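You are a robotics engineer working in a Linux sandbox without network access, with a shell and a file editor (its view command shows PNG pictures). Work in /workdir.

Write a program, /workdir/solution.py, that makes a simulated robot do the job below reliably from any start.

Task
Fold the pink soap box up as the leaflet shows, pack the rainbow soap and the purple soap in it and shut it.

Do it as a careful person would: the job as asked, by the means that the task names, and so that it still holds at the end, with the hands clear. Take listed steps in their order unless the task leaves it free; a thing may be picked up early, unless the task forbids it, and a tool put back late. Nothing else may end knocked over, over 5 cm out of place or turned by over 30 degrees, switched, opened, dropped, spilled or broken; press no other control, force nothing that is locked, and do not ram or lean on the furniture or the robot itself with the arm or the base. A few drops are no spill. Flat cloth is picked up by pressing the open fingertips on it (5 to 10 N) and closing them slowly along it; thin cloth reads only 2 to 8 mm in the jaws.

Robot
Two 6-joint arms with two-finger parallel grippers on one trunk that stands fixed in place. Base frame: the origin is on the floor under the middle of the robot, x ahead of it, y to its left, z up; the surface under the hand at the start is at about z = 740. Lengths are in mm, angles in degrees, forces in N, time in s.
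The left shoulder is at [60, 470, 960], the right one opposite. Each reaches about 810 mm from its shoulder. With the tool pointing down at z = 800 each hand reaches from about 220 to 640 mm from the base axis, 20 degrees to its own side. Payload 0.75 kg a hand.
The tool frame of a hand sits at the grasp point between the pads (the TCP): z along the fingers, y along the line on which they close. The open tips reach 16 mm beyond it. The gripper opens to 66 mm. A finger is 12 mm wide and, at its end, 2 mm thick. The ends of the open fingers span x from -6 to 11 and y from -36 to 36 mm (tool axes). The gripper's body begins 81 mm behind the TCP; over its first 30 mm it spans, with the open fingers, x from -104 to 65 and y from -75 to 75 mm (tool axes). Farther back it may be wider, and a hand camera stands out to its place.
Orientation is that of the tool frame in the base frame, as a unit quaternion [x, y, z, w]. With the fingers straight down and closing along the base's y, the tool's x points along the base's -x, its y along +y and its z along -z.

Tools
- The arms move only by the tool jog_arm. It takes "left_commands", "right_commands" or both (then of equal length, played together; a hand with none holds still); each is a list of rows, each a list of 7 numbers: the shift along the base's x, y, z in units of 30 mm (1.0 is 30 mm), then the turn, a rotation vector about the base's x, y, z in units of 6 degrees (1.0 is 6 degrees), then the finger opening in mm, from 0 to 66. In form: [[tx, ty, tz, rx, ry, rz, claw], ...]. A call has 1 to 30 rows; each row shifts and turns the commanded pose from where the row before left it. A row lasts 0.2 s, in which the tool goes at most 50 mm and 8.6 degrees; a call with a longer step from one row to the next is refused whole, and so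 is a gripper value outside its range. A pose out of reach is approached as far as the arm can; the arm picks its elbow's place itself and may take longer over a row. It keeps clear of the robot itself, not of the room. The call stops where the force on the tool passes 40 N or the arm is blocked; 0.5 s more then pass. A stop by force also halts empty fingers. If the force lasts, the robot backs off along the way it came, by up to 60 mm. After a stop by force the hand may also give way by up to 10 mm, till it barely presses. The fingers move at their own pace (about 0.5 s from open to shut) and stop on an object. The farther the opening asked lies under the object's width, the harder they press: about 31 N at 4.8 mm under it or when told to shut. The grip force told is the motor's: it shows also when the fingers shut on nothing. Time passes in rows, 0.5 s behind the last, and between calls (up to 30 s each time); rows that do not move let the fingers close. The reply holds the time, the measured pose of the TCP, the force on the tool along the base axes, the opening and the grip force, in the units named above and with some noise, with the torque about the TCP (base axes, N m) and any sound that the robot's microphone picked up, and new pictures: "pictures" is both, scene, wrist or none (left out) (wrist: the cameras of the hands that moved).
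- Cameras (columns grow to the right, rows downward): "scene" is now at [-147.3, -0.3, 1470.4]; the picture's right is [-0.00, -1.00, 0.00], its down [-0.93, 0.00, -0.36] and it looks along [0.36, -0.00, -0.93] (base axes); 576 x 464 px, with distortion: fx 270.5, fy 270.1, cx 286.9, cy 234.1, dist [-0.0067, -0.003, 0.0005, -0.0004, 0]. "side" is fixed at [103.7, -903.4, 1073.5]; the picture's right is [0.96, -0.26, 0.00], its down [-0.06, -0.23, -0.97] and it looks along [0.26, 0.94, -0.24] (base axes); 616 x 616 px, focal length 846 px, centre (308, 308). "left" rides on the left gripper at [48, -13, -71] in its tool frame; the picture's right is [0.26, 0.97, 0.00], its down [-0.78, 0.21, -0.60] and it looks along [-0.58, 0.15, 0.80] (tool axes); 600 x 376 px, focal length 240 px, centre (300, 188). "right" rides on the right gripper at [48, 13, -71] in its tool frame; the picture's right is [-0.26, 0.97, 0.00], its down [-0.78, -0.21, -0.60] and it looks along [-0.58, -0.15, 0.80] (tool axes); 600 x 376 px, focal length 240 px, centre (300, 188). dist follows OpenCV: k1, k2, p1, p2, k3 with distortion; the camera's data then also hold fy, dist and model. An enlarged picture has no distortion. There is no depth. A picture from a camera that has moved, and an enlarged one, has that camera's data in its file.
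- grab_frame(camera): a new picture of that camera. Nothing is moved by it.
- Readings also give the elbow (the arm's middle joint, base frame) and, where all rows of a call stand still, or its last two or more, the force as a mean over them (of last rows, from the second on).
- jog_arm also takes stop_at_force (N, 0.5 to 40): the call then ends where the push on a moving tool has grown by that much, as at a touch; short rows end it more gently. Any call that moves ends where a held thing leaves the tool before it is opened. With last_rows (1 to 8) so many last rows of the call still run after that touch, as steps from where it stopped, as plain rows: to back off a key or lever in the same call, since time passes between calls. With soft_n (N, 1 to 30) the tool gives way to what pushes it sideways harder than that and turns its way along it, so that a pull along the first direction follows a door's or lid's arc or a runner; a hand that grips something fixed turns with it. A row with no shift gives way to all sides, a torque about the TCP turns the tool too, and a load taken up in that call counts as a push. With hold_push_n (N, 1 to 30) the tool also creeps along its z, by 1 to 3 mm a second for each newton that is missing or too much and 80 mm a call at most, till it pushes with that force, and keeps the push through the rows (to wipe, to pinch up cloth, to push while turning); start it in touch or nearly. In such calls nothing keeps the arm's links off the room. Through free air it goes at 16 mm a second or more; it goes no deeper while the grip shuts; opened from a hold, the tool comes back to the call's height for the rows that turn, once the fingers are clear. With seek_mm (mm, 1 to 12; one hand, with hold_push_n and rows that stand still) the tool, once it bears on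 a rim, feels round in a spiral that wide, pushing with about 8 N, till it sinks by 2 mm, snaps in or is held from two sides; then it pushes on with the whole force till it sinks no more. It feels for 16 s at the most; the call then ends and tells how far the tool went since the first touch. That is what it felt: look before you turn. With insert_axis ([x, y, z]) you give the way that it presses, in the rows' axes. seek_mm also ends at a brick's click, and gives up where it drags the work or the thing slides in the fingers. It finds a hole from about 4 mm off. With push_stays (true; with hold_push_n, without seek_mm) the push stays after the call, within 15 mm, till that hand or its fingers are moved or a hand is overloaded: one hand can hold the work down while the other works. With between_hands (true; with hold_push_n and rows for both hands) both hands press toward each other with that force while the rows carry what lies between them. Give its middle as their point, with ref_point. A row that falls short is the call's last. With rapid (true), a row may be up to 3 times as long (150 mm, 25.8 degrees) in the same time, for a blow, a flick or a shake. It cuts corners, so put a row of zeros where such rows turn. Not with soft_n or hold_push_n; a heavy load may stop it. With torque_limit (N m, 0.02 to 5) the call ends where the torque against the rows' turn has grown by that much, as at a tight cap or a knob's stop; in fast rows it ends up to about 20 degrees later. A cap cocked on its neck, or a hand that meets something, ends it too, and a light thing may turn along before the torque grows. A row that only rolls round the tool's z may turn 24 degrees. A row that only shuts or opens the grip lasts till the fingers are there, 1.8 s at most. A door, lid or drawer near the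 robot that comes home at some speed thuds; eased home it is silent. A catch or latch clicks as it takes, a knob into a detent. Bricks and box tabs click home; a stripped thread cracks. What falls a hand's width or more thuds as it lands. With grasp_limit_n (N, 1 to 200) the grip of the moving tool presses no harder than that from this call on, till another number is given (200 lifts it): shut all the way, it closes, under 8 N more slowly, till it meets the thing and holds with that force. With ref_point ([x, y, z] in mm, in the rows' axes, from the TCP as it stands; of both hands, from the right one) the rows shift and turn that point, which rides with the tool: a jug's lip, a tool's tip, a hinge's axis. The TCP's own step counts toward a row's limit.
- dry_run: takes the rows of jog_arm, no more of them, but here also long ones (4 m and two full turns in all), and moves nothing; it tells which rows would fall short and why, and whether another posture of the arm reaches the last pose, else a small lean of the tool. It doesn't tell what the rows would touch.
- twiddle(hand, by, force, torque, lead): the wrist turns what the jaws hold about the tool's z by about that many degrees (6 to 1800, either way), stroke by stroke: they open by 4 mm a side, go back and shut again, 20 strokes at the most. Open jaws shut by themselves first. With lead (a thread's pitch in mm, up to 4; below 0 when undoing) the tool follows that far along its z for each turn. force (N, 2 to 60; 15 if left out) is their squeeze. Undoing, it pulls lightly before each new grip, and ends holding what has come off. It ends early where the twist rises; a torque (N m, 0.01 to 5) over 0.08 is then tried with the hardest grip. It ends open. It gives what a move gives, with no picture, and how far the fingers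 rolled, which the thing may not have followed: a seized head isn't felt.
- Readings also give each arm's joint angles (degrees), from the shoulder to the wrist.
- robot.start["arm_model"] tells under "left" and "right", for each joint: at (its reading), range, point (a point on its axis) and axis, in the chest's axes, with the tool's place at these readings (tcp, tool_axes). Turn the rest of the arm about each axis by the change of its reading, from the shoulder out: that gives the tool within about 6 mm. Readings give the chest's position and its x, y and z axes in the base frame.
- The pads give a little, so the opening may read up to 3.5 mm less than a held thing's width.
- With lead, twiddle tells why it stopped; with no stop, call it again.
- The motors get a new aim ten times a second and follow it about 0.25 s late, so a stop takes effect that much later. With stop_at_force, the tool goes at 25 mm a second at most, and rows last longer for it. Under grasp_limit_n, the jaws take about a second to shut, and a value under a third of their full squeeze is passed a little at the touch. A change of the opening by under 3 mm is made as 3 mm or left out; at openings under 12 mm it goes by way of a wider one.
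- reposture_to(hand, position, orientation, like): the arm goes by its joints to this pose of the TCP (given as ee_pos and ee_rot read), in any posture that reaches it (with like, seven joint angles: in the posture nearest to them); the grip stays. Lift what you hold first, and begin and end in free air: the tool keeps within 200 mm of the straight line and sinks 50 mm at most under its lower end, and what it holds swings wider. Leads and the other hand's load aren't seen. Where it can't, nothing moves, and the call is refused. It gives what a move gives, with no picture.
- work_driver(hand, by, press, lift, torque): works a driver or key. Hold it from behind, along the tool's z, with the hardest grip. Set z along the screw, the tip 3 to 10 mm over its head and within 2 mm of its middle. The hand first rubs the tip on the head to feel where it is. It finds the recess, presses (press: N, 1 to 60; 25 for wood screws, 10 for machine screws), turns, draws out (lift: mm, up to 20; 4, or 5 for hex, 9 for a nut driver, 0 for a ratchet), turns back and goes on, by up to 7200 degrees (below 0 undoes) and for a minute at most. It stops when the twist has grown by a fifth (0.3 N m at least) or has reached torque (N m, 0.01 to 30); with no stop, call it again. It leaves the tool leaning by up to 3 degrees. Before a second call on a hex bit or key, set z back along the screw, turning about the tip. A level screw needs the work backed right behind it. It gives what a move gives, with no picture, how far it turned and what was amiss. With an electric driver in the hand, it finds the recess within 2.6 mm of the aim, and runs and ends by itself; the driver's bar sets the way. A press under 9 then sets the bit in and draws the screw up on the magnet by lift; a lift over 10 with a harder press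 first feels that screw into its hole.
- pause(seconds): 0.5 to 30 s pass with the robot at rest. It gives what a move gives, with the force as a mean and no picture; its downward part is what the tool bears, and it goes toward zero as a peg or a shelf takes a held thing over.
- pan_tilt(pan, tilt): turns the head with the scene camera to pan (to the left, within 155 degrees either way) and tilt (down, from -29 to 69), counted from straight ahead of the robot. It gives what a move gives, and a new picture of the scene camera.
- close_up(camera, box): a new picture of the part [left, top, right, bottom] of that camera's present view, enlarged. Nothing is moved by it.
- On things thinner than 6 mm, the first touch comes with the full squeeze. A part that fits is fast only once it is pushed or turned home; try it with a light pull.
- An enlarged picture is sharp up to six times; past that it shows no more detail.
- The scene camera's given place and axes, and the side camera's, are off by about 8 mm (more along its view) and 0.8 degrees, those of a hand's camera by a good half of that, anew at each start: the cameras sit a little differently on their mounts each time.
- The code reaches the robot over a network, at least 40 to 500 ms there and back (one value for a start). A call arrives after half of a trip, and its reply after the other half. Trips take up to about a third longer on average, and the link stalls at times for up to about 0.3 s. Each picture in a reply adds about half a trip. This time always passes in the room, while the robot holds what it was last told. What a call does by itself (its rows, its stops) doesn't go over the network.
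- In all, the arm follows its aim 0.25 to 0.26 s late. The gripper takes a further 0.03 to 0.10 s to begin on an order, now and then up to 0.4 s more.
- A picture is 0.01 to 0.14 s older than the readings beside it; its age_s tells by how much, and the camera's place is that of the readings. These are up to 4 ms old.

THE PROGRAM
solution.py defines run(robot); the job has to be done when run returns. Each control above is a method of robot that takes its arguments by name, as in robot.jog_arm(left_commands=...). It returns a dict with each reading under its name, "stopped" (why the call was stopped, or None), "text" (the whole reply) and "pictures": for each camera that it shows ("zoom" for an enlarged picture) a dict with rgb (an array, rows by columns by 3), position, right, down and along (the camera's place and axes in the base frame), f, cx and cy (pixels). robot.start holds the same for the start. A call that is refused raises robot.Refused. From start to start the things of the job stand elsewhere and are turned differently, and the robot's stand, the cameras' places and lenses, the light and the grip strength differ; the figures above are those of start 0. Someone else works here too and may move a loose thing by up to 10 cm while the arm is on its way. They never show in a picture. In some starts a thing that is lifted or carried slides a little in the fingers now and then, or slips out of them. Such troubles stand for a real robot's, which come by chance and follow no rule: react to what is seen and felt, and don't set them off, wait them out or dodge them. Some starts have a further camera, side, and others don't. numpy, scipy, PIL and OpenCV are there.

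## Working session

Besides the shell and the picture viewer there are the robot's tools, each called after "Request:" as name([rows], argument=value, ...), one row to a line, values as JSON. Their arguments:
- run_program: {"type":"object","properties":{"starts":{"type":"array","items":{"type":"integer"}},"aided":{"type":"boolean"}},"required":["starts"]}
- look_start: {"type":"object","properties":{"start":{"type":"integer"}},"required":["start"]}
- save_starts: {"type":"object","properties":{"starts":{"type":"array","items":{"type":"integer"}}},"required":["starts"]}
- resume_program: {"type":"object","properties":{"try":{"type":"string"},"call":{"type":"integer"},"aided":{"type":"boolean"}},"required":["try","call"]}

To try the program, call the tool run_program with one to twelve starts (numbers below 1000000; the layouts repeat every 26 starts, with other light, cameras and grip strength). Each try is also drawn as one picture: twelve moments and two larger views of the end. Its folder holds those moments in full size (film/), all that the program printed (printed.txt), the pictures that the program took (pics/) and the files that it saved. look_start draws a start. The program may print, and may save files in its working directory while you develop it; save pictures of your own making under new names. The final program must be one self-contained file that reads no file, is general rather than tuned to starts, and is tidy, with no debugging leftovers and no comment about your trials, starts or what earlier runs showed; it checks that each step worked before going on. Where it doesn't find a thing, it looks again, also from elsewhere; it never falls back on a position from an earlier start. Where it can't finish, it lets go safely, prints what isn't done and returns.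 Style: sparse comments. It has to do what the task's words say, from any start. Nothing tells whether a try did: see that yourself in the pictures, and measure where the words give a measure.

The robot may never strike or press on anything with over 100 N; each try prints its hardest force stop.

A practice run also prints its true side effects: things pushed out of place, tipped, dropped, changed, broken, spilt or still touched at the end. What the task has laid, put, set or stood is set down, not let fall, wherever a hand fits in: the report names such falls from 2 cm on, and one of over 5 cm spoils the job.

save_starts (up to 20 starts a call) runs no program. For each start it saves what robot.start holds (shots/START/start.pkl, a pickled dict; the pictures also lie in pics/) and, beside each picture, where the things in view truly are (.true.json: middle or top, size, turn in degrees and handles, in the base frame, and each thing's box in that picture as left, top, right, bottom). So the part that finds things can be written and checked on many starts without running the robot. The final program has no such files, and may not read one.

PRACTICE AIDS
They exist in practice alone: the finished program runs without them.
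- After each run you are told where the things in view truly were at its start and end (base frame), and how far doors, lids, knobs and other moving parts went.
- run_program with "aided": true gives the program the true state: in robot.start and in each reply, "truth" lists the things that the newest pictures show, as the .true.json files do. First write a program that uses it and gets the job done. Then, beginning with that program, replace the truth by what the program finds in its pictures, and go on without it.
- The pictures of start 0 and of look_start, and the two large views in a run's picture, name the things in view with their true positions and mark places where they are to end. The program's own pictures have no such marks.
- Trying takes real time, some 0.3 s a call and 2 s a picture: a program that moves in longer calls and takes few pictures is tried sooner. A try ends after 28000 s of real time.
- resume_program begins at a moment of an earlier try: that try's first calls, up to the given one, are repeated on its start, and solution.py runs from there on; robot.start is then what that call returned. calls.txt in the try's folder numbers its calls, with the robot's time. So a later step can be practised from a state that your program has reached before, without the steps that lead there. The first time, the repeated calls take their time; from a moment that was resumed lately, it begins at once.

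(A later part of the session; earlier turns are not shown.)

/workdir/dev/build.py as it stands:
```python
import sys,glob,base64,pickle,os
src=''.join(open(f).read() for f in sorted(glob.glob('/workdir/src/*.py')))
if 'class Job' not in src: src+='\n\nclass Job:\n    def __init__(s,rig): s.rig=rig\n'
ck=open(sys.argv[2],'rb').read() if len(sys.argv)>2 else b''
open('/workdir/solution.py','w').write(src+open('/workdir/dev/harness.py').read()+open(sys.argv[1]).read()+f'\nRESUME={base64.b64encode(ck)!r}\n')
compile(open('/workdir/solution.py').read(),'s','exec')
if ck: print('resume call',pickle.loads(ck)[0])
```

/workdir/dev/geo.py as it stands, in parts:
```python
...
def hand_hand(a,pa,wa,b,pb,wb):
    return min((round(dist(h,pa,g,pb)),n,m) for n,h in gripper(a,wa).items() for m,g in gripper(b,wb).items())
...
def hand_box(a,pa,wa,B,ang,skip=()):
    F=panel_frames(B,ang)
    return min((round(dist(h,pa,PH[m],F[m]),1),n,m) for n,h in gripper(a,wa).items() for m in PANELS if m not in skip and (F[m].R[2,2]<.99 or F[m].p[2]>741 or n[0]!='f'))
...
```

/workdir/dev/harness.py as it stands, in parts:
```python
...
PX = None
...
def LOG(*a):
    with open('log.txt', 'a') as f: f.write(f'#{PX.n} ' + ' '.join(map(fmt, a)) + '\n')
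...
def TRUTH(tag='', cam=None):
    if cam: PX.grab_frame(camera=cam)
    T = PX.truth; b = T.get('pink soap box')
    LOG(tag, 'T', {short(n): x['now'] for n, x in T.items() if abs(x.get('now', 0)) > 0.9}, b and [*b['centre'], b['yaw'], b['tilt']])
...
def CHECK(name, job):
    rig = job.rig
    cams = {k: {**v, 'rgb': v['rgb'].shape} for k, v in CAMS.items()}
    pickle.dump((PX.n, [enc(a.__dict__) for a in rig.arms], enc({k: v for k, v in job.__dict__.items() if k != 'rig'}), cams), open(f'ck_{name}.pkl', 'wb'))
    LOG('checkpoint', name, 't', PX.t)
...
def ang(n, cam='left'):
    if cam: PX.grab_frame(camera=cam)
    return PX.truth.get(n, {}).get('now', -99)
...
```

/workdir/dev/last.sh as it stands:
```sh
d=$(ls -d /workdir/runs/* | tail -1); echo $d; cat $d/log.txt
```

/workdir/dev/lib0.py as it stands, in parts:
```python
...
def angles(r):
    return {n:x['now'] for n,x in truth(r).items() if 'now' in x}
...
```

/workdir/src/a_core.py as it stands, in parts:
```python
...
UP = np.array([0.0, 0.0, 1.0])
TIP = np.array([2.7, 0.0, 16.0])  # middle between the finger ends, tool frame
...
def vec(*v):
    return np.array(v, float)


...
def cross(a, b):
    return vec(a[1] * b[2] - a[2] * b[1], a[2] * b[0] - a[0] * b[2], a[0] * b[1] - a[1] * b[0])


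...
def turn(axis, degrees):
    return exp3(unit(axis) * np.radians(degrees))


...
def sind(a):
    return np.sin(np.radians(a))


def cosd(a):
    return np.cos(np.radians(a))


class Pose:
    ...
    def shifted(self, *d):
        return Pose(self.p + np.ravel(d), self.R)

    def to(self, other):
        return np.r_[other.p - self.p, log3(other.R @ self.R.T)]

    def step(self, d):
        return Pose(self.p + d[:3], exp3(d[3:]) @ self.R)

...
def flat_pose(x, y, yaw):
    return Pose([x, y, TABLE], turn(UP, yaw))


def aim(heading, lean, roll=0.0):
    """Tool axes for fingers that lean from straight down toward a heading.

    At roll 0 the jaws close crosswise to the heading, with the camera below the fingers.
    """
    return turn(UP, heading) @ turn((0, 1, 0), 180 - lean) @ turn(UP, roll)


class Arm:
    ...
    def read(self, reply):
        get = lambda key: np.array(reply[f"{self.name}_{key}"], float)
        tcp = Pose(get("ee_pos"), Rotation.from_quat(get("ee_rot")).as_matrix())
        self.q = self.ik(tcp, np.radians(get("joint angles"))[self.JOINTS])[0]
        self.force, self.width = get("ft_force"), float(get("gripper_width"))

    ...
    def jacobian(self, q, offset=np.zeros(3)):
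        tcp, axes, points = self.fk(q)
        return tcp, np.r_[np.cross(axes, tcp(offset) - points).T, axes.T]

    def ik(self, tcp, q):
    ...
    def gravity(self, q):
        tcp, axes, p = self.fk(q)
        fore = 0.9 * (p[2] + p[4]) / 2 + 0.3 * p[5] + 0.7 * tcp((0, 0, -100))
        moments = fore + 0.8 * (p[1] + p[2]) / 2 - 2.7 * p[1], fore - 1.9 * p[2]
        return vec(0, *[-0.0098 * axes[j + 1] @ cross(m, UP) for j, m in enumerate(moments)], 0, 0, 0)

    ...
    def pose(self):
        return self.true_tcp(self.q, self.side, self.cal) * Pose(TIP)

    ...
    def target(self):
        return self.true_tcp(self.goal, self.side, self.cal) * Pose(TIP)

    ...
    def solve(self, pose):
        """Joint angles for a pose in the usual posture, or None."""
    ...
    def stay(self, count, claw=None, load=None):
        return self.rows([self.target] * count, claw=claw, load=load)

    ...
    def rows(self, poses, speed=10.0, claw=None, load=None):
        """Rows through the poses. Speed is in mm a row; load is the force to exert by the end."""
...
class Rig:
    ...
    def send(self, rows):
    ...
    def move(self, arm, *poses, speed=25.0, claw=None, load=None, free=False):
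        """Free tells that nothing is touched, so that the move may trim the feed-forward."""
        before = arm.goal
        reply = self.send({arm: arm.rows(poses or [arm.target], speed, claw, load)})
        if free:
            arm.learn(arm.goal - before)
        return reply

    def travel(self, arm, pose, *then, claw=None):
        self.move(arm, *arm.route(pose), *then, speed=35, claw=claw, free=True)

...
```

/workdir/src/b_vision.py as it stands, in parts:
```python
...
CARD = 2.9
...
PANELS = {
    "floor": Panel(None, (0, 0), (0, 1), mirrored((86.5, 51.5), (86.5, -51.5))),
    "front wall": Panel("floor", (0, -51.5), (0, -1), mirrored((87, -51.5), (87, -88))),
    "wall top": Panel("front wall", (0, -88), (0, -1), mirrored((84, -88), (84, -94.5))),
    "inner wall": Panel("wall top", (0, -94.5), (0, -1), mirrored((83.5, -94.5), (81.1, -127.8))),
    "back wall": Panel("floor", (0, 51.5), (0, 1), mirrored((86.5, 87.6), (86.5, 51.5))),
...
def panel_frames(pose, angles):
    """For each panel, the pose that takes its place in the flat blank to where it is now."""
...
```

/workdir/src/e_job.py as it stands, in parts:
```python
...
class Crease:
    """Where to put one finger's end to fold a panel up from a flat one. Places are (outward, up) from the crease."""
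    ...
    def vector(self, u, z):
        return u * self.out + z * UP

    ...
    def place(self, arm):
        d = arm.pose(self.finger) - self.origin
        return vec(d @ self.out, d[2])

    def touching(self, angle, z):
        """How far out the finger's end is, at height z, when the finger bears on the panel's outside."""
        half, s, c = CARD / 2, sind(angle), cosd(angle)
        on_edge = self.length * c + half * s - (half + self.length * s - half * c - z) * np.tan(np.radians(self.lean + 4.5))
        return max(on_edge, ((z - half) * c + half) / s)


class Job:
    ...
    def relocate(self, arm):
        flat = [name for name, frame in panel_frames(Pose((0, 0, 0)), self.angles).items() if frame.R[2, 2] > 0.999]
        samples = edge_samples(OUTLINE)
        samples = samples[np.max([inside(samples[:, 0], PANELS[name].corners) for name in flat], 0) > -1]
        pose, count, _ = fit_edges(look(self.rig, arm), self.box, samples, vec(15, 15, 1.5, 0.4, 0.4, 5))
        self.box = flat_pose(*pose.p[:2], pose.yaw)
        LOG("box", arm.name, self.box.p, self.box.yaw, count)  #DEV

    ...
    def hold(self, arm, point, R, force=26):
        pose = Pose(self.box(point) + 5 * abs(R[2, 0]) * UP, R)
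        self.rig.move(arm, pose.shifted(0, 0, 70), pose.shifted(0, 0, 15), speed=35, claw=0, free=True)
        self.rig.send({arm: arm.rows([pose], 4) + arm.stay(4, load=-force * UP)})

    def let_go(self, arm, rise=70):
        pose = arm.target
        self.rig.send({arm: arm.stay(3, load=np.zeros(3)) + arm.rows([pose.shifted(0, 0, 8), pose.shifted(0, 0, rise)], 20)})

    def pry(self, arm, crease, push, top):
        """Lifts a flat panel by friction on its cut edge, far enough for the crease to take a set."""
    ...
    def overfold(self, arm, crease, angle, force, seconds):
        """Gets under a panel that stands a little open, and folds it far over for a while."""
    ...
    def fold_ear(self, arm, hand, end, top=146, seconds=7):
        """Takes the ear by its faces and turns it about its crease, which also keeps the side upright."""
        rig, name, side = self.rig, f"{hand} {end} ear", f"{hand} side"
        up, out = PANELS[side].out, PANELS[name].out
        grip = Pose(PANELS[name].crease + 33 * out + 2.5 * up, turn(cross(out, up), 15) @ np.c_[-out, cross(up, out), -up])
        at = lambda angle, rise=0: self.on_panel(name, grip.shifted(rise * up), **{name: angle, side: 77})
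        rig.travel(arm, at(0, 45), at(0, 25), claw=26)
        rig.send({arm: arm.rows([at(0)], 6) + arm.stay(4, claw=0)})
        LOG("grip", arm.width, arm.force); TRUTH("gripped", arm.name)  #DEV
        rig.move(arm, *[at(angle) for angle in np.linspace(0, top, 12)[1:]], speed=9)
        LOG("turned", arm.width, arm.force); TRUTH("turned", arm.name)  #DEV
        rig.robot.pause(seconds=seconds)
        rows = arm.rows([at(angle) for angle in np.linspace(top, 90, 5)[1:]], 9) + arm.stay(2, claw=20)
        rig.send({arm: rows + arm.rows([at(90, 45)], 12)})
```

```bash
cd /workdir && sh dev/last.sh
```

```text
/workdir/runs/023_start9
#81 grip 1.9 [-4.   6.8  5.1]
#82 gripped T {LFE:1.0 LS:77.1} [357.0 68.0 741.0 -92.0 0]
#84 turned 1.9 [-0.5  1.3 -5.2]
#85 turned T {LFE:145.5 LS:74.5} [357.0 68.0 741.0 -91.0 0]
#88 rest T {LFE:85.5 LS:75.9} [357.0 68.0 741.0 -91.0 0]
#90 grip 1.9 [-6.8  7.   2.7]
#91 gripped T {LBE:1.0 LS:79.0 LFE:85.5} [357.0 68.0 741.0 -91.0 0]
#93 turned 1.9 [-10.1   4.4   4. ]
#94 turned T {LBE:145.6 LS:77.4 LFE:85.5} [356.0 68.0 741.0 -91.0 0]
#97 rest T {LBE:86.0 LS:77.4 LFE:85.5} [356.0 68.0 741.0 -91.0 0]
#98 checkpoint leftears t 186.5
```

```bash
cd /workdir && cat > /tmp/t1.py <<'E'
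exec(open('/workdir/dev/geo.py').read())
B=flat_pose(357,68,-92)
def work(arm,s):
    P=[]
    for end in('front','back'):
        name=f'{arm.name} {end} ear';side=f'{arm.name} side'
        up, out = PANELS[side].out, PANELS[name].out
        grip = Pose(PANELS[name].crease + 33 * out + 2.5 * up, turn(cross(out, up), 15) @ np.c_[-out, cross(up, out), -up])
        P+=[(panel_frames(B,{name:a,side:82})[name]*grip,3) for a in(50,80,100,120)]
    C=Crease(B,side,0,12,90*s,40)
    return P,[(C.pose(-17,19),40),(C.pose(-10,36),40),(C.pose(0,61),40)]
for arm,s in((L,-1),(R,1)):
 h=R if arm is L else L
 A={} if arm is L else {'left side':78,'left front ear':86,'left back ear':86}
 P,Q=work(arm,s)
 for hx,lean,roll in((18,42,0),(35,42,0),(18,35,0),(30,32,0),(18,22,180),(30,22,180),(45,22,180),(30,28,180),(45,15,180),(55,22,180)):
  hp=Pose(B((-s*hx,0,CARD))+3*UP,aim(-90*h.sign,lean,roll))
  q=h.solve(hp)
  print(h.name,hx,lean,roll,min(hand_hand(arm.name,p,w,h.name,hp,0) for p,w in P),min(hand_hand(arm.name,p,w,h.name,hp,0) for p,w in Q),hand_box(h.name,hp,0,B,A),None if q is None else np.degrees(q).round())
E
python3 /tmp/t1.py | sed 's/np.float64//g'
```

```text
right 18 42 0 (0, 'brk', 'brk') (5, 'rail', 'brk') ((17.0), 'cam', 'right side') [ 52.  48.  86.  67.  27. -95.]
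right 35 42 0 (12, 'brk', 'brk') (15, 'rail', 'brk') ((23.9), 'cam', 'right side') [  51.   46.   90.   71.   27. -101.]
right 18 35 0 (-15, 'brk', 'brk') (-11, 'rail', 'brk') ((26.0), 'cam', 'right side') [ 53.  49.  81.  45.  29. -72.]
right 30 32 0 (-14, 'brk', 'brk') (-10, 'rail', 'brk') ((36.8), 'cam', 'right side') [ 53.  47.  82.  39.  30. -67.]
right 18 22 180 (17, 'rail', 'cam') (-8, 'rail', 'cam') ((56.2), 'brk', 'right back ear') [ 56.  51.  70.  19.  42. 134.]
right 30 22 180 (25, 'brk', 'cam') (2, 'rail', 'cam') ((56.2), 'brk', 'right back ear') [ 55.  49.  74.  20.  40. 132.]
right 45 22 180 (29, 'brk', 'cam') (11, 'rail', 'cam') ((60.9), 'brk', 'right back ear') [ 54.  47.  78.  21.  38. 130.]
right 30 28 180 (30, 'brk', 'cam') (9, 'rail', 'cam') ((48.9), 'brk', 'right back ear') [ 54.  48.  80.  31.  33. 121.]
right 45 15 180 (27, 'rail', 'cam') (3, 'rail', 'cam') ((73.2), 'brk', 'right back ear') [ 56.  50.  71.  11.  47. 139.]
right 55 22 180 (36, 'brk', 'cam') (18, 'rail', 'cam') ((65.7), 'brk', 'right back ear') [ 54.  46.  81.  22.  37. 128.]
left 18 42 0 (0, 'brk', 'brk') (5, 'rail', 'brk') ((6.3), 'f1', 'left side') [  39.   37.  112.   87.   31. -129.]
left 35 42 0 (12, 'brk', 'brk') (15, 'rail', 'brk') ((-5.9), 'f1', 'left side') [  37.   36.  114.   88.   32. -132.]
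left 18 35 0 (-15, 'brk', 'brk') (-11, 'rail', 'brk') ((11.0), 'cam', 'left side') [  41.   36.  109.   69.   27. -110.]
left 30 32 0 (-14, 'brk', 'brk') (-9, 'rail', 'brk') ((7.3), 'f1', 'left side') [  41.   35.  109.   62.   27. -103.]
left 18 22 180 (17, 'rail', 'cam') (-8, 'rail', 'cam') ((18.6), 'f1', 'left front ear') [ 45.  36. 103.  32.  30. 109.]
left 30 22 180 (25, 'brk', 'cam') (2, 'rail', 'cam') ((14.4), 'f-1', 'left side') [ 44.  35. 105.  34.  29. 106.]
left 45 22 180 (32, 'brk', 'cam') (12, 'rail', 'cam') ((4.5), 'f-1', 'left side') [ 43.  34. 107.  35.  29. 103.]
left 30 28 180 (32, 'rail', 'cam') (9, 'rail', 'cam') ((9.1), 'f-1', 'left side') [ 42.  34. 108.  51.  27.  88.]
left 45 15 180 (27, 'rail', 'cam') (3, 'rail', 'cam') ((9.6), 'f-1', 'left side') [ 45.  34. 103.  19.  33. 120.]
left 55 22 180 (36, 'brk', 'cam') (19, 'rail', 'cam') ((-1.1), 'f-1', 'left side') [ 41.  33. 109.  36.  28. 100.]
```

```bash
cd /workdir && python3 - <<'E'
s=open('src/e_job.py').read()
s=s.replace("**{name: angle, side: 77})","**{name: angle, side: 83})")
s=s.replace("self.rig.move(arm, pose.shifted(0, 0, 70), pose.shifted(0, 0, 15), speed=35, claw=0, free=True)","self.rig.travel(arm, pose.shifted(0, 0, 70), pose.shifted(0, 0, 15), claw=0)")
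s+='''        self.angles[name] = 86

    def wall_grip(self, name, along, depth=14):
        panel = PANELS[name]
        point = panel.crease + along * np.abs(panel.axis) + (panel.length - depth) * panel.out
        return [Pose(point, np.c_[-k * panel.axis, k * UP, -panel.out]) for k in (1, -1)]

    def carry(self, arm, name, goal):
        """Slides the box to a pose by one of its walls."""
        rig, start = self.rig, self.box
        boxes = [start.step(start.to(goal) * k) for k in np.linspace(0, 1, 7)]
        paths = [[panel_frames(box, self.angles)[name] * grip for box in boxes] for grip in self.wall_grip(name, 0)]
        roll = lambda path: max(9 if q is None else abs(q[5]) for q in map(arm.solve, path))
        path = min(paths, key=roll)
        rig.travel(arm, path[0].shifted(0, 0, 50), path[0] * Pose((0, 0, -24)), claw=26)
        rig.send({arm: arm.rows([path[0]], 6) + arm.stay(4, claw=0)})
        rig.move(arm, *path[1:], speed=10)
        rig.send({arm: arm.stay(2, claw=26) + arm.rows([path[-1] * Pose((0, 0, -60))], 15)})
        self.box = goal
'''
open('src/e_job.py','w').write(s)
E
cat > dev/x9.py <<'E'
def experiment(job):
    rig=job.rig;L,R=rig.arms
    job.angles.update({'left side':78,'left front ear':86,'left back ear':86})
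    rig.move(L,L.target.shifted(0,80,30));job.let_go(R);rig.move(R,R.target.shifted(0,-120,20))
    arm,h,s=R,L,1
    job.hold(h,(-28,0,CARD),aim(-90,28,180))
    C=lambda:Crease(job.box,f'{arm.name} side',0,12,90*s,40)
    rig.travel(arm,C().pose(50,60),claw=66);job.relocate(arm);TRUTH('held')
    job.pry(arm,C(),17,35);TRUTH('rest',arm.name)
    job.overfold(arm,C(),137,4,7);TRUTH('rest',arm.name)
    assert ang(f'{arm.name} side',None)>60
    job.angles['right side']=80
    for end in('front','back'):
        job.fold_ear(R,'right',end);TRUTH('rest','right')
    rig.move(R,R.target.shifted(0,-80,30));job.let_go(L)
    CHECK('ears',job)
    job.carry(L,'left side',flat_pose(340,125,-40));job.relocate(L);TRUTH('carried')
    PX.grab_frame(camera='side')
    CHECK('poseB',job)
E
python3 - <<'E'
exec(open('/workdir/dev/geo.py').read())
for n in('left side','right side','front wall'):print([np.linalg.det(g.R) for g in Job.wall_grip(None,n,0)])
E
python3 dev/build.py dev/x9.py runs/023_start9/ck_leftears.pkl
```

```text
[np.float64(-1.0), np.float64(-1.0)]
[np.float64(-1.0), np.float64(-1.0)]
[np.float64(-1.0), np.float64(-1.0)]
resume call 98
```

```bash
cd /workdir && sed -i 's/np.c_\[-k \* panel.axis, k \* UP/np.c_[k * panel.axis, k * UP/' src/e_job.py && python3 dev/build.py dev/x9.py runs/023_start9/ck_leftears.pkl
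```

```text
resume call 98
```

Request:
resume_program(try="023_start9", call=98, aided=true)

```text
start 9: the program ran to its end; ended at 311 s after 49 calls; force stops 0; side effects: none; picture: runs/024_start9/film.png
truly, at the start (base frame, mm): pink soap box middle [322.0, 53.0, 741.0], turned -87.0 degrees; rainbow soap middle [406.0, -261.0, 758.0], turned -165.0 degrees; pink soap box inside top [323.0, 53.0, 743.0], turned -87.0 degrees; purple soap middle [424.0, -355.0, 758.0], turned -172.0 degrees; soap board middle [415.0, -308.0, 743.0], turned -169.0 degrees; pink soap box right front ear middle [256.0, -54.0, 741.0], turned to 0.0 degrees (shut 90.0, open 0.0); pink soap box front wall middle [252.0, 50.0, 741.0], turned to -0.0 degrees (shut 90.0, open 0.0); pink soap box right side middle [326.0, -52.0, 741.0], turned to 0.0 degrees (shut 90.0, open 0.0); pink soap box wall top middle [231.0, 49.0, 741.0], turned to -0.0 degrees (shut 90.0, open 0.0); pink soap box inner wall middle [210.0, 48.0, 741.0], turned to -0.0 degrees (shut 90.0, open 0.0); pink soap box right back ear middle [395.0, -48.0, 741.0], turned to 0.0 degrees (shut 90.0, open 0.0); pink soap box back wall middle [391.0, 56.0, 741.0], turned to -0.0 degrees (shut 90.0, open 0.0); pink soap box left front ear middle [247.0, 154.0, 741.0], turned to 0.0 degrees (shut 90.0, open 0.0); pink soap box left side middle [317.0, 158.0, 741.0], turned to 0.0 degrees (shut 90.0, open 0.0); pink soap box right lid wing middle [462.0, -36.0, 741.0], turned to 0.0 degrees (shut 90.0, open 0.0); pink soap box lid middle [456.0, 59.0, 741.0], turned to -0.0 degrees (shut 90.0, open 0.0)
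truly, at the end (base frame, mm): pink soap box middle [336.0, 124.0, 741.0], turned -40.0 degrees; rainbow soap middle [406.0, -261.0, 758.0], turned -165.0 degrees; pink soap box inside top [337.0, 126.0, 743.0], turned -40.0 degrees; purple soap middle [424.0, -355.0, 758.0], turned -172.0 degrees; pink soap box left side middle [267.0, 183.0, 759.0], turned to 77.1 degrees (shut 90.0, open 0.0); pink soap box left back ear middle [315.0, 208.0, 763.0], turned to 85.9 degrees (shut 90.0, open 0.0); pink soap box left front ear middle [251.0, 131.0, 764.0], turned to 85.4 degrees (shut 90.0, open 0.0); pink soap box back wall middle [381.0, 178.0, 742.0], turned to 0.3 degrees (shut 90.0, open 0.0); pink soap box right front ear middle [357.0, 42.0, 763.0], turned to 86.6 degrees (shut 90.0, open 0.0); pink soap box left lid wing middle [352.0, 290.0, 742.0], turned to 0.0 degrees (shut 90.0, open 0.0); pink soap box front wall middle [291.0, 71.0, 742.0], turned to 0.2 degrees (shut 90.0, open 0.0); pink soap box wall top middle [278.0, 55.0, 742.0], turned to -0.0 degrees (shut 90.0, open 0.0); pink soap box right side middle [405.0, 66.0, 759.0], turned to 78.8 degrees (shut 90.0, open 0.0); pink soap box inner wall middle [264.0, 39.0, 742.0], turned to -0.0 degrees (shut 90.0, open 0.0); pink soap box lid middle [423.0, 227.0, 742.0], turned to -0.0 degrees (shut 90.0, open 0.0); pink soap box right back ear middle [422.0, 117.0, 763.0], turned to 85.9 degrees (shut 90.0, open 0.0)
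truly, parts that move: pink soap box right front ear turns from 90 (shut) to 0 (open) degrees: 0 at the start, -0.3 to 147.3 on the way, 86.6 at the end; pink soap box front wall turns from 90 (shut) to 0 (open) degrees: -0 at the start, -0 to 0.2 on the way, 0.2 at the end; pink soap box right side turns from 90 (shut) to 0 (open) degrees: 0 at the start, 0 to 134.2 on the way, 78.8 at the end; pink soap box wall top turns from 90 (shut) to 0 (open) degrees: -0 at the start, -0 to -0 on the way, -0 at the end; pink soap box inner wall turns from 90 (shut) to 0 (open) degrees: -0 at the start, -0 to -0 on the way, -0 at the end; pink soap box right back ear turns from 90 (shut) to 0 (open) degrees: 0 at the start, -0.3 to 145.8 on the way, 85.9 at the end; pink soap box back wall turns from 90 (shut) to 0 (open) degrees: -0 at the start, -0 to 0.8 on the way, 0.3 at the end; pink soap box left front ear turns from 90 (shut) to 0 (open) degrees: 0 at the start, -1 to 145.6 on the way, 85.4 at the end
```

```bash
cd /workdir && sh dev/last.sh
```

```text
/workdir/runs/024_start9
#106 box right [358.6  63.3 740. ] -91.3 121
#106 held T {LS:77.4 LBE:86.0 LFE:85.4} [356.0 68.0 741.0 -91.0 0]
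#109 in [33.8 -1. ] [ -8.1 -25.5   8.7]
#110 up [32.4 10.8] [ -2.4 -19.4  -3. ]
#111 pry T {RS:20.7 LS:77.4 LBE:86.0 LFE:85.4} [356.0 69.0 741.0 -91.0 0]
#113 rest T {RS:8.4 LS:77.4 LBE:86.0 LFE:85.4} [356.0 69.0 741.0 -91.0 0]
#115 over [-17.   20.5] [-16.7 19.1] [ -3.6 -10.4   4.4]
#116 over T {RS:131.6 LS:77.4 LBE:86.0 LFE:85.4} [356.0 70.0 741.0 -90.0 0]
#118 held T {RS:134.2 LS:77.4 LBE:86.0 LFE:85.4} [356.0 70.0 741.0 -90.0 0]
#120 rest T {LS:77.4 LBE:86.0 LFE:85.4 RS:78.7} [356.0 70.0 741.0 -90.0 0]
#123 grip 1.9 [-3.3 -7.8  6.4]
#124 gripped T {RFE:1.0 LS:77.3 LBE:86.0 LFE:85.4 RS:83.8} [356.0 70.0 741.0 -90.0 0]
#126 turned 1.9 [-2.1 -7.6  5.2]
#127 turned T {RFE:147.3 RS:81.0 LS:77.3 LBE:86.0 LFE:85.4} [356.0 69.0 741.0 -91.0 0]
#130 rest T {LS:77.3 LBE:86.0 LFE:85.4 RFE:86.7 RS:78.8} [356.0 69.0 741.0 -91.0 0]
#132 grip 1.9 [-3.9 -5.7  5.9]
#133 gripped T {RBE:1.1 LS:77.3 LBE:86.0 LFE:85.4 RS:84.4 RFE:86.6} [356.0 69.0 741.0 -91.0 0]
#135 turned 1.9 [-8.9 -8.6  2.9]
#136 turned T {RBE:145.8 RS:83.2 LS:77.3 LBE:85.9 LFE:85.4 RFE:86.6} [355.0 69.0 741.0 -91.0 0]
#139 rest T {LS:77.3 LBE:85.9 LFE:85.4 RBE:85.9 RS:78.9 RFE:86.6} [355.0 69.0 741.0 -91.0 0]
#141 checkpoint ears t 297.7
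#146 box left [339.8 122.1 740. ] -40.6 60
#146 carried T {LS:77.1 LBE:85.9 LFE:85.4 RFE:86.6 RS:78.8 RBE:85.9} [336.0 124.0 741.0 -40.0 0]
#147 checkpoint poseB t 310.6
```

```bash
cd /workdir && cat >> src/e_job.py <<'E'

    def straddle(self, crease, outer, inner):
        """The hand's pose and opening that put its two finger ends at two places."""
        du, dz = np.subtract(outer, inner)
        R = turn(cross(UP, crease.out), np.degrees(np.arctan2(-dz, du)) - crease.lean) @ crease.R
        return Pose(crease.origin + crease.vector(*np.add(outer, inner) / 2), R), float(np.hypot(du, dz))
E
cat > dev/x10.py <<'E'
def experiment(job):
    rig=job.rig;L,R=rig.arms
    job.hold(L,(0,38,CARD),aim(job.box.yaw-90,42))
    C=lambda:Crease(job.box,'front wall',0,12,90,40,76.3)
    rig.travel(R,C().pose(80,70),claw=66);job.relocate(R);TRUTH('held')
    c=C();job.pry(R,c,17,25);TRUTH('rest','right')
    assert ang('front wall',None)>3
    CHECK('pried',job)
    length=c.length;radius=60
    rig.move(R, c.pose(length + 6, 8), c.pose(length + 3, 0), speed=6, load=-2 * UP)
    for part in (np.r_[8:50:5],np.r_[53:91:6]):
        rows=[]
        for a in part:
            z = np.clip(length * sind(a) - 7 - 0.1 * a, 0, radius)
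            rows += R.rows([c.pose(c.touching(a, z)-2, z)], 6, load=c.vector(-4,0))
        rig.send({R:rows});LOG(c.place(R),R.force);TRUTH('raise','right')
    for part in((15,30,45),(60,75,90)):
        rig.move(R,*[c.pose(-3-23*sind(b),39+23*cosd(b)) for b in part],speed=5,load=c.vector(-5*cosd(part[-1]),-5*sind(part[-1])))
        LOG(c.place(R),R.force);TRUTH('curl','right')
    PX.grab_frame(camera='side')
    rig.move(R,c.pose(-15,62),c.pose(10,85),speed=10,load=np.zeros(3));TRUTH('rest','right')
    PX.grab_frame(camera='side')
    CHECK('curled',job)
E
python3 dev/build.py dev/x10.py runs/024_start9/ck_poseB.pkl
```

```text
resume call 147
```

Request:
resume_program(try="024_start9", call=147, aided=true)

```text
start 9: the program ran to its end; ended at 338 s after 12 calls; force stops 0; side effects: soap box is still touched; picture: runs/025_start9/film.png
truly, at the start (base frame, mm): pink soap box middle [322.0, 53.0, 741.0], turned -87.0 degrees; rainbow soap middle [406.0, -261.0, 758.0], turned -165.0 degrees; pink soap box inside top [323.0, 53.0, 743.0], turned -87.0 degrees; purple soap middle [424.0, -355.0, 758.0], turned -172.0 degrees; soap board middle [415.0, -308.0, 743.0], turned -169.0 degrees; pink soap box right front ear middle [256.0, -54.0, 741.0], turned to 0.0 degrees (shut 90.0, open 0.0); pink soap box front wall middle [252.0, 50.0, 741.0], turned to -0.0 degrees (shut 90.0, open 0.0); pink soap box right side middle [326.0, -52.0, 741.0], turned to 0.0 degrees (shut 90.0, open 0.0); pink soap box wall top middle [231.0, 49.0, 741.0], turned to -0.0 degrees (shut 90.0, open 0.0); pink soap box inner wall middle [210.0, 48.0, 741.0], turned to -0.0 degrees (shut 90.0, open 0.0); pink soap box right back ear middle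 [395.0, -48.0, 741.0], turned to 0.0 degrees (shut 90.0, open 0.0); pink soap box back wall middle [391.0, 56.0, 741.0], turned to -0.0 degrees (shut 90.0, open 0.0); pink soap box left front ear middle [247.0, 154.0, 741.0], turned to 0.0 degrees (shut 90.0, open 0.0); pink soap box left side middle [317.0, 158.0, 741.0], turned to 0.0 degrees (shut 90.0, open 0.0); pink soap box right lid wing middle [462.0, -36.0, 741.0], turned to 0.0 degrees (shut 90.0, open 0.0); pink soap box lid middle [456.0, 59.0, 741.0], turned to -0.0 degrees (shut 90.0, open 0.0)
truly, at the end (base frame, mm): pink soap box middle [339.0, 124.0, 741.0], turned -40.0 degrees; rainbow soap middle [406.0, -261.0, 758.0], turned -165.0 degrees; pink soap box inside top [340.0, 126.0, 743.0], turned -40.0 degrees; purple soap middle [424.0, -355.0, 758.0], turned -172.0 degrees; pink soap box back wall middle [384.0, 178.0, 741.0], turned to 0.4 degrees (shut 90.0, open 0.0); pink soap box inner wall middle [266.0, 39.0, 742.0], turned to 0.8 degrees (shut 90.0, open 0.0); pink soap box wall top middle [279.0, 55.0, 742.0], turned to 0.6 degrees (shut 90.0, open 0.0); pink soap box right back ear middle [424.0, 117.0, 763.0], turned to 85.9 degrees (shut 90.0, open 0.0); pink soap box left back ear middle [317.0, 208.0, 763.0], turned to 85.9 degrees (shut 90.0, open 0.0); pink soap box front wall middle [293.0, 71.0, 742.0], turned to -0.1 degrees (shut 90.0, open 0.0); pink soap box lid middle [426.0, 227.0, 742.0], turned to -0.0 degrees (shut 90.0, open 0.0); pink soap box right side middle [407.0, 66.0, 759.0], turned to 78.8 degrees (shut 90.0, open 0.0); pink soap box left side middle [270.0, 183.0, 759.0], turned to 77.1 degrees (shut 90.0, open 0.0); pink soap box right front ear middle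 [359.0, 42.0, 763.0], turned to 86.6 degrees (shut 90.0, open 0.0); pink soap box left front ear middle [254.0, 131.0, 764.0], turned to 85.3 degrees (shut 90.0, open 0.0); pink soap box right lid wing middle [499.0, 167.0, 742.0], turned to 0.1 degrees (shut 90.0, open 0.0)
truly, parts that move: pink soap box right front ear turns from 90 (shut) to 0 (open) degrees: 0 at the start, -0.3 to 147.3 on the way, 86.6 at the end; pink soap box front wall turns from 90 (shut) to 0 (open) degrees: -0 at the start, -0.1 to 3.8 on the way, -0.1 at the end; pink soap box right side turns from 90 (shut) to 0 (open) degrees: 0 at the start, 0 to 134.2 on the way, 78.8 at the end; pink soap box wall top turns from 90 (shut) to 0 (open) degrees: -0 at the start, -0.1 to 3.6 on the way, 0.6 at the end; pink soap box inner wall turns from 90 (shut) to 0 (open) degrees: -0 at the start, -0.1 to 2.9 on the way, 0.8 at the end; pink soap box right back ear turns from 90 (shut) to 0 (open) degrees: 0 at the start, -0.3 to 145.8 on the way, 85.9 at the end; pink soap box back wall turns from 90 (shut) to 0 (open) degrees: -0 at the start, -0 to 0.8 on the way, 0.4 at the end; pink soap box left front ear turns from 90 (shut) to 0 (open) degrees: 0 at the start, 0 to 85.5 on the way, 85.3 at the end
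EXC
```

```bash
cd /workdir && sh dev/last.sh
```

```text
/workdir/runs/025_start9
#152 box right [339.4 119.7 740. ] -40.4 52
#152 held T {RBE:85.9 LBE:85.9 RS:78.8 LS:77.1 RFE:86.6 LFE:85.3} [337.0 124.0 741.0 -40.0 0]
#155 in [72.5  0.4] [-16.9 -26.2  10.5]
#156 up [71.9  8.5] [-10.4 -10.3  -6.7]
#157 pry T {IW:2.9 WT:3.6 FW:3.8 RBE:85.9 LBE:85.9 RFE:86.6 LFE:85.3 RS:78.8 LS:77.1} [338.0 124.0 741.0 -40.0 0]
#159 rest T {RBE:85.9 LBE:85.9 RS:78.8 LS:77.1 RFE:86.6 LFE:85.3} [339.0 124.0 741.0 -40.0 0]
#159 Traceback (most recent call last):
  File "solution.py", line 809, in run
    experiment(job)
    ~~~~~~~~~~^^^^^
  File "solution.py", line 825, in experiment
    assert ang('front wall',None)>3
           ^^^^^^^^^^^^^^^^^^^^^^^^
AssertionError
```

```bash
cd /workdir && tail -12 runs/025_start9/calls.txt | cut -c1-400; cat > /tmp/t1.py <<'E'
exec(open('/workdir/dev/geo.py').read())
B=flat_pose(339,120,-40)
c=Crease(B,'front wall',0,12,90,40,76.3)
for arm,c in((R,c),(R,Crease(flat_pose(358,63,-91),'right side',0,12,90,40)),(L,Crease(flat_pose(358,63,-91),'left side',0,12,-90,40))):
    q=arm.solve(c.pose(c.length,0));J=arm.jacobian(q,TIP)[1][:3]
    M=np.array([c.out,cross(UP,c.out),UP]);np.set_printoptions(precision=2)
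    print(np.degrees(q).round(),arm.gravity(q));print(M@J@np.diag(1/arm.STIFFNESS)@J.T@M.T/1000);print('band mm\n',M@J*(arm.BAND+arm.BAND_PER_NM*abs(arm.gravity(q))))
    print('side',[np.sign(np.degrees(arm.solve(c.pose(c.length*cosd(a+5),c.length*sind(a+5)))-arm.solve(c.pose(c.length*cosd(a),c.length*sind(a)))).round(1)) for a in(0,20)])
E
python3 /tmp/t1.py
```

```text
148 317.6 s jog_arm
149 320.2 s jog_arm
150 322.4 s jog_arm
151 328.2 s jog_arm
152 328.2 s grab_frame
153 330.3 s jog_arm
154 331.7 s jog_arm
155 333.7 s jog_arm
156 335.5 s jog_arm
157 335.6 s grab_frame
158 337.4 s jog_arm
159 337.5 s grab_frame
[ 69.  46.  78.  -5.  44. 112.] [0.   9.52 3.71 0.   0.   0.  ]
[[ 1.61 -0.23 -1.03]
 [-0.23  2.47 -0.34]
 [-1.03 -0.34  1.56]]
band mm
 [[  0.58   4.51   2.83   0.14   0.61  -0.01]
 [ -1.83   1.54   0.97  -0.36   0.26   0.  ]
 [  0.   -12.09  -2.28  -0.03  -0.13   0.  ]]
side [array([ 0., -1., -1.,  1.,  1., -1.]), array([-1., -1., -1.,  1.,  1., -1.])]
[52. 43. 84. 11. 43. 46.] [0.   9.15 3.55 0.   0.   0.  ]
[[ 1.7   0.29 -0.84]
 [ 0.29  2.22  0.57]
 [-0.84  0.57  1.39]]
band mm
 [[ -1.01   3.73   2.48  -0.27   0.48  -0.01]
 [ -1.52  -2.79  -1.85  -0.28  -0.47   0.  ]
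 [  0.   -11.24  -2.14   0.06  -0.1    0.  ]]
side [array([ 0., -1.,  0., -1.,  1.,  1.]), array([ 1., -1., -1., -1.,  1.,  1.])]
[ 41.  31. 109.  17.  33.  26.] [0.   7.52 2.86 0.   0.   0.  ]
[[ 1.41  0.06 -0.56]
 [ 0.06  1.92 -0.63]
 [-0.56 -0.63  0.92]]
band mm
 [[-1.06  2.67  2.21 -0.28  0.29 -0.01]
 [ 1.04  3.24  2.67  0.14  0.61  0.  ]
 [ 0.   -8.27 -1.72  0.06 -0.05  0.  ]]
side [array([ 0., -1.,  0., -1.,  1.,  1.]), array([ 1., -1., -1., -1.,  1.,  1.])]
```

```bash
cd /workdir && cat > dev/x10.py <<'E'
def JL(arm,c,tag):
    qs=arm.ik(arm.sent,arm.q)[0];J=arm.jacobian(arm.q,TIP)[1]
    tq=J[:3].T@arm.force/1000
    LOG(tag,'at',c.place(arm),'cmd-q',np.degrees(qs-arm.q)*10,'goal-q',np.degrees(arm.goal-arm.q)*10,'side',arm.side,'F',vec(arm.force@c.out,arm.force[2]),'tq',tq)
def experiment(job):
    rig=job.rig;L,R=rig.arms
    job.hold(L,(0,38,CARD),aim(job.box.yaw-90,42))
    C=lambda:Crease(job.box,'front wall',0,12,90,40,76.3)
    rig.travel(R,C().pose(80,70),claw=66);job.relocate(R);TRUTH('held')
    CHECK('fheld',job)
    crease=C();arm=R;holder=L;push=17;length=crease.length;low=2*sind(12)
    down, edge = holder.load, crease.pose(length, low)
    rig.move(arm, crease.pose(length + 5, 9), speed=12, claw=crease.opening, free=True);JL(arm,crease,'above')
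    rig.move(arm, crease.pose(length + 3.5, low), speed=3, load=-5 * UP);JL(arm,crease,'down')
    rows = arm.rows([edge], 2, load=crease.vector(-5, -5)) + arm.stay(2, load=crease.vector(-push, -5))
    rig.send({arm: rows, holder: holder.stay(len(rows), load=down + crease.vector(0.5 * push, 0))});JL(arm,crease,'in')
    for a in np.arange(5, 41, 5):
        force = crease.vector(-push * cosd(a) - 3 * sind(a), 3 * cosd(a) - push * sind(a))
        rig.move(arm,crease.pose(length * cosd(a), low + length * sind(a)), load=force);JL(arm,crease,a)
        if a%10==0:TRUTH('','right')
    PX.pause(seconds=2);arm.read(PX.last);JL(arm,crease,'wait');TRUTH('','right')
E
python3 dev/build.py dev/x10.py runs/024_start9/ck_poseB.pkl
```

```text
resume call 147
```

Request:
resume_program(try="024_start9", call=147, aided=true)

```text
start 9: the program ran to its end; ended at 334 s after 8 calls; force stops 1, the hardest at 40 N; side effects: soap box is still touched; soap box inner is still touched; picture: runs/026_start9/film.png
truly, at the start (base frame, mm): pink soap box middle [322.0, 53.0, 741.0], turned -87.0 degrees; rainbow soap middle [406.0, -261.0, 758.0], turned -165.0 degrees; pink soap box inside top [323.0, 53.0, 743.0], turned -87.0 degrees; purple soap middle [424.0, -355.0, 758.0], turned -172.0 degrees; soap board middle [415.0, -308.0, 743.0], turned -169.0 degrees; pink soap box right front ear middle [256.0, -54.0, 741.0], turned to 0.0 degrees (shut 90.0, open 0.0); pink soap box front wall middle [252.0, 50.0, 741.0], turned to -0.0 degrees (shut 90.0, open 0.0); pink soap box right side middle [326.0, -52.0, 741.0], turned to 0.0 degrees (shut 90.0, open 0.0); pink soap box wall top middle [231.0, 49.0, 741.0], turned to -0.0 degrees (shut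 90.0, open 0.0); pink soap box inner wall middle [210.0, 48.0, 741.0], turned to -0.0 degrees (shut 90.0, open 0.0); pink soap box right back ear middle [395.0, -48.0, 741.0], turned to 0.0 degrees (shut 90.0, open 0.0); pink soap box back wall middle [391.0, 56.0, 741.0], turned to -0.0 degrees (shut 90.0, open 0.0); pink soap box left front ear middle [247.0, 154.0, 741.0], turned to 0.0 degrees (shut 90.0, open 0.0); pink soap box left side middle [317.0, 158.0, 741.0], turned to 0.0 degrees (shut 90.0, open 0.0); pink soap box right lid wing middle [462.0, -36.0, 741.0], turned to 0.0 degrees (shut 90.0, open 0.0); pink soap box lid middle [456.0, 59.0, 741.0], turned to -0.0 degrees (shut 90.0, open 0.0)
truly, at the end (base frame, mm): pink soap box middle [339.0, 125.0, 742.0], turned -41.0 degrees; rainbow soap middle [406.0, -261.0, 758.0], turned -165.0 degrees; pink soap box inside top [340.0, 127.0, 743.0], turned -41.0 degrees; purple soap middle [424.0, -355.0, 758.0], turned -172.0 degrees; pink soap box inner wall middle [266.0, 40.0, 742.0], turned to -0.2 degrees (shut 90.0, open 0.0); pink soap box wall top middle [280.0, 56.0, 742.0], turned to -0.1 degrees (shut 90.0, open 0.0); pink soap box back wall middle [385.0, 178.0, 742.0], turned to 0.3 degrees (shut 90.0, open 0.0); pink soap box front wall middle [294.0, 72.0, 742.0], turned to 0.5 degrees (shut 90.0, open 0.0); pink soap box right back ear middle [424.0, 118.0, 763.0], turned to 85.8 degrees (shut 90.0, open 0.0); pink soap box left back ear middle [318.0, 209.0, 763.0], turned to 85.9 degrees (shut 90.0, open 0.0); pink soap box lid middle [426.0, 227.0, 742.0], turned to -0.1 degrees (shut 90.0, open 0.0); pink soap box right front ear middle [359.0, 43.0, 763.0], turned to 86.6 degrees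 (shut 90.0, open 0.0); pink soap box left front ear middle [254.0, 132.0, 764.0], turned to 85.3 degrees (shut 90.0, open 0.0); pink soap box right side middle [408.0, 67.0, 759.0], turned to 78.8 degrees (shut 90.0, open 0.0); pink soap box left side middle [270.0, 184.0, 759.0], turned to 77.1 degrees (shut 90.0, open 0.0); pink soap box right lid wing middle [500.0, 168.0, 742.0], turned to 0.1 degrees (shut 90.0, open 0.0)
truly, parts that move: pink soap box right front ear turns from 90 (shut) to 0 (open) degrees: 0 at the start, 0 to 86.6 on the way, 86.6 at the end; pink soap box front wall turns from 90 (shut) to 0 (open) degrees: -0 at the start, -0 to 0.5 on the way, 0.5 at the end; pink soap box right side turns from 90 (shut) to 0 (open) degrees: 0 at the start, 0 to 78.8 on the way, 78.8 at the end; pink soap box wall top turns from 90 (shut) to 0 (open) degrees: -0 at the start, -0.1 to -0 on the way, -0.1 at the end; pink soap box inner wall turns from 90 (shut) to 0 (open) degrees: -0 at the start, -0.2 to -0 on the way, -0.2 at the end; pink soap box right back ear turns from 90 (shut) to 0 (open) degrees: 0 at the start, 0 to 85.9 on the way, 85.8 at the end; pink soap box back wall turns from 90 (shut) to 0 (open) degrees: -0 at the start, -0 to 0.4 on the way, 0.3 at the end; pink soap box left front ear turns from 90 (shut) to 0 (open) degrees: 0 at the start, 0 to 85.4 on the way, 85.3 at the end
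EXC
```

```bash
cd /workdir && sh dev/last.sh | sed 's/ [LR][BF]E:8[0-9.]*//g; s/ [LR]S:7[0-9.]*//g'
```

```text
/workdir/runs/026_start9
#152 box right [339.7 119.6 740. ] -40.4 50
#152 held T {RBE:85.9} [337.0 124.0 741.0 -40.0 0]
#152 checkpoint fheld t 328.2
#153 above at [83.   8.5] cmd-q [ 0.5 -3.6  0.5 -7.1 -0.4  8.2] goal-q [ 0.5  2.1 -5.2  2.5  1.6 -1.5] side [-1.  1.  1. -1. -1.  1.] F [-1.9  2.4] tq [-0.2 -1.7 -1.4 -0.1 -0.5  0. ]
#154 down at [80.3  0.1] cmd-q [ 0.3  2.  -7.7 -5.5  1.5  7.2] goal-q [-0.1  0.4 -1.4  2.4  0.1 -1.6] side [-1.  1. -1. -1. -1.  1.] F [11.   9.4] tq [ 0.2 -2.8  1.6  0.1  2.  -0. ]
#155 Traceback (most recent call last):
  File "solution.py", line 809, in run
    experiment(job)
    ~~~~~~~~~~^^^^^
  File "solution.py", line 834, in experiment
    rig.send({arm: rows, holder: holder.stay(len(rows), load=down + crease.vector(0.5 * push, 0))});JL(arm,crease,'in')
    ~~~~~~~~^^^^^^^^^^^^^^^^^^^^^^^^^^^^^^^^^^^^^^^^^^^^^^^^^^^^^^^^^^^^^^^^^^^^^^^^^^^^^^^^^^^^^^^
  File "solution.py", line 293, in send
    raise Failed(f"a move was stopped: {reply['stopped']}")
<run_path>.Failed: a move was stopped: stopped in row 4 (right hand): the force on the tool passed its limit at 40 N (the readings are from after the stop); the commanded pose is now the measured one
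```

```bash
cd /workdir && python3 - <<'E'
s=open('dev/x10.py').read()
a=s.index("    job.hold(");b=s.index("    crease=C()")
s=s[:a]+"    C=lambda:Crease(job.box,'front wall',0,12,90,40,76.3)\n"+s[b:]
s=s.replace("push=17","push=10").replace("arm.stay(2, load","arm.stay(4, load").replace("np.arange(5, 41, 5)","np.arange(2, 25, 2)").replace("a%10==0","a%4==0")
open('dev/x10.py','w').write(s)
E
python3 dev/build.py dev/x10.py runs/026_start9/ck_fheld.pkl
```

```text
resume call 152
```

Request:
resume_program(try="026_start9", call=152, aided=true)

```text
start 9: the program ran to its end; ended at 347 s after 23 calls; force stops 0; side effects: soap box is still touched; picture: runs/027_start9/film.png
truly, at the start (base frame, mm): pink soap box middle [322.0, 53.0, 741.0], turned -87.0 degrees; rainbow soap middle [406.0, -261.0, 758.0], turned -165.0 degrees; pink soap box inside top [323.0, 53.0, 743.0], turned -87.0 degrees; purple soap middle [424.0, -355.0, 758.0], turned -172.0 degrees; soap board middle [415.0, -308.0, 743.0], turned -169.0 degrees; pink soap box right front ear middle [256.0, -54.0, 741.0], turned to 0.0 degrees (shut 90.0, open 0.0); pink soap box front wall middle [252.0, 50.0, 741.0], turned to -0.0 degrees (shut 90.0, open 0.0); pink soap box right side middle [326.0, -52.0, 741.0], turned to 0.0 degrees (shut 90.0, open 0.0); pink soap box wall top middle [231.0, 49.0, 741.0], turned to -0.0 degrees (shut 90.0, open 0.0); pink soap box inner wall middle [210.0, 48.0, 741.0], turned to -0.0 degrees (shut 90.0, open 0.0); pink soap box right back ear middle [395.0, -48.0, 741.0], turned to 0.0 degrees (shut 90.0, open 0.0); pink soap box back wall middle [391.0, 56.0, 741.0], turned to -0.0 degrees (shut 90.0, open 0.0); pink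 soap box left front ear middle [247.0, 154.0, 741.0], turned to 0.0 degrees (shut 90.0, open 0.0); pink soap box left side middle [317.0, 158.0, 741.0], turned to 0.0 degrees (shut 90.0, open 0.0); pink soap box right lid wing middle [462.0, -36.0, 741.0], turned to 0.0 degrees (shut 90.0, open 0.0); pink soap box lid middle [456.0, 59.0, 741.0], turned to -0.0 degrees (shut 90.0, open 0.0)
truly, at the end (base frame, mm): pink soap box middle [339.0, 124.0, 741.0], turned -41.0 degrees; rainbow soap middle [406.0, -261.0, 758.0], turned -165.0 degrees; pink soap box inside top [340.0, 126.0, 743.0], turned -41.0 degrees; purple soap middle [424.0, -355.0, 758.0], turned -172.0 degrees; pink soap box back wall middle [385.0, 177.0, 741.0], turned to 0.5 degrees (shut 90.0, open 0.0); pink soap box wall top middle [279.0, 56.0, 742.0], turned to 6.4 degrees (shut 90.0, open 0.0); pink soap box inner wall middle [265.0, 40.0, 744.0], turned to -1.1 degrees (shut 90.0, open 0.0); pink soap box right back ear middle [424.0, 116.0, 763.0], turned to 85.9 degrees (shut 90.0, open 0.0); pink soap box front wall middle [293.0, 72.0, 742.0], turned to 0.1 degrees (shut 90.0, open 0.0); pink soap box left back ear middle [318.0, 208.0, 763.0], turned to 85.9 degrees (shut 90.0, open 0.0); pink soap box lid middle [427.0, 226.0, 742.0], turned to -0.1 degrees (shut 90.0, open 0.0); pink soap box right front ear middle [358.0, 42.0, 763.0], turned to 86.6 degrees (shut 90.0, open 0.0); pink soap box left front ear middle [254.0, 132.0, 764.0], turned to 85.3 degrees (shut 90.0, open 0.0); pink soap box right side middle [407.0, 65.0, 759.0], turned to 78.8 degrees (shut 90.0, open 0.0); pink soap box left side middle [271.0, 184.0, 759.0], turned to 77.1 degrees (shut 90.0, open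 0.0); pink soap box right lid wing middle [500.0, 165.0, 742.0], turned to 0.1 degrees (shut 90.0, open 0.0)
truly, parts that move: pink soap box right front ear turns from 90 (shut) to 0 (open) degrees: 0 at the start, 0 to 86.6 on the way, 86.6 at the end; pink soap box front wall turns from 90 (shut) to 0 (open) degrees: -0 at the start, -0 to 8.6 on the way, 0.1 at the end; pink soap box right side turns from 90 (shut) to 0 (open) degrees: 0 at the start, 0 to 78.8 on the way, 78.8 at the end; pink soap box wall top turns from 90 (shut) to 0 (open) degrees: -0 at the start, -0 to 26 on the way, 6.4 at the end; pink soap box inner wall turns from 90 (shut) to 0 (open) degrees: -0 at the start, -1.1 to 14 on the way, -1.1 at the end; pink soap box right back ear turns from 90 (shut) to 0 (open) degrees: 0 at the start, 0 to 85.9 on the way, 85.9 at the end; pink soap box back wall turns from 90 (shut) to 0 (open) degrees: -0 at the start, -0 to 0.5 on the way, 0.5 at the end; pink soap box left front ear turns from 90 (shut) to 0 (open) degrees: 0 at the start, 0 to 85.4 on the way, 85.3 at the end
```

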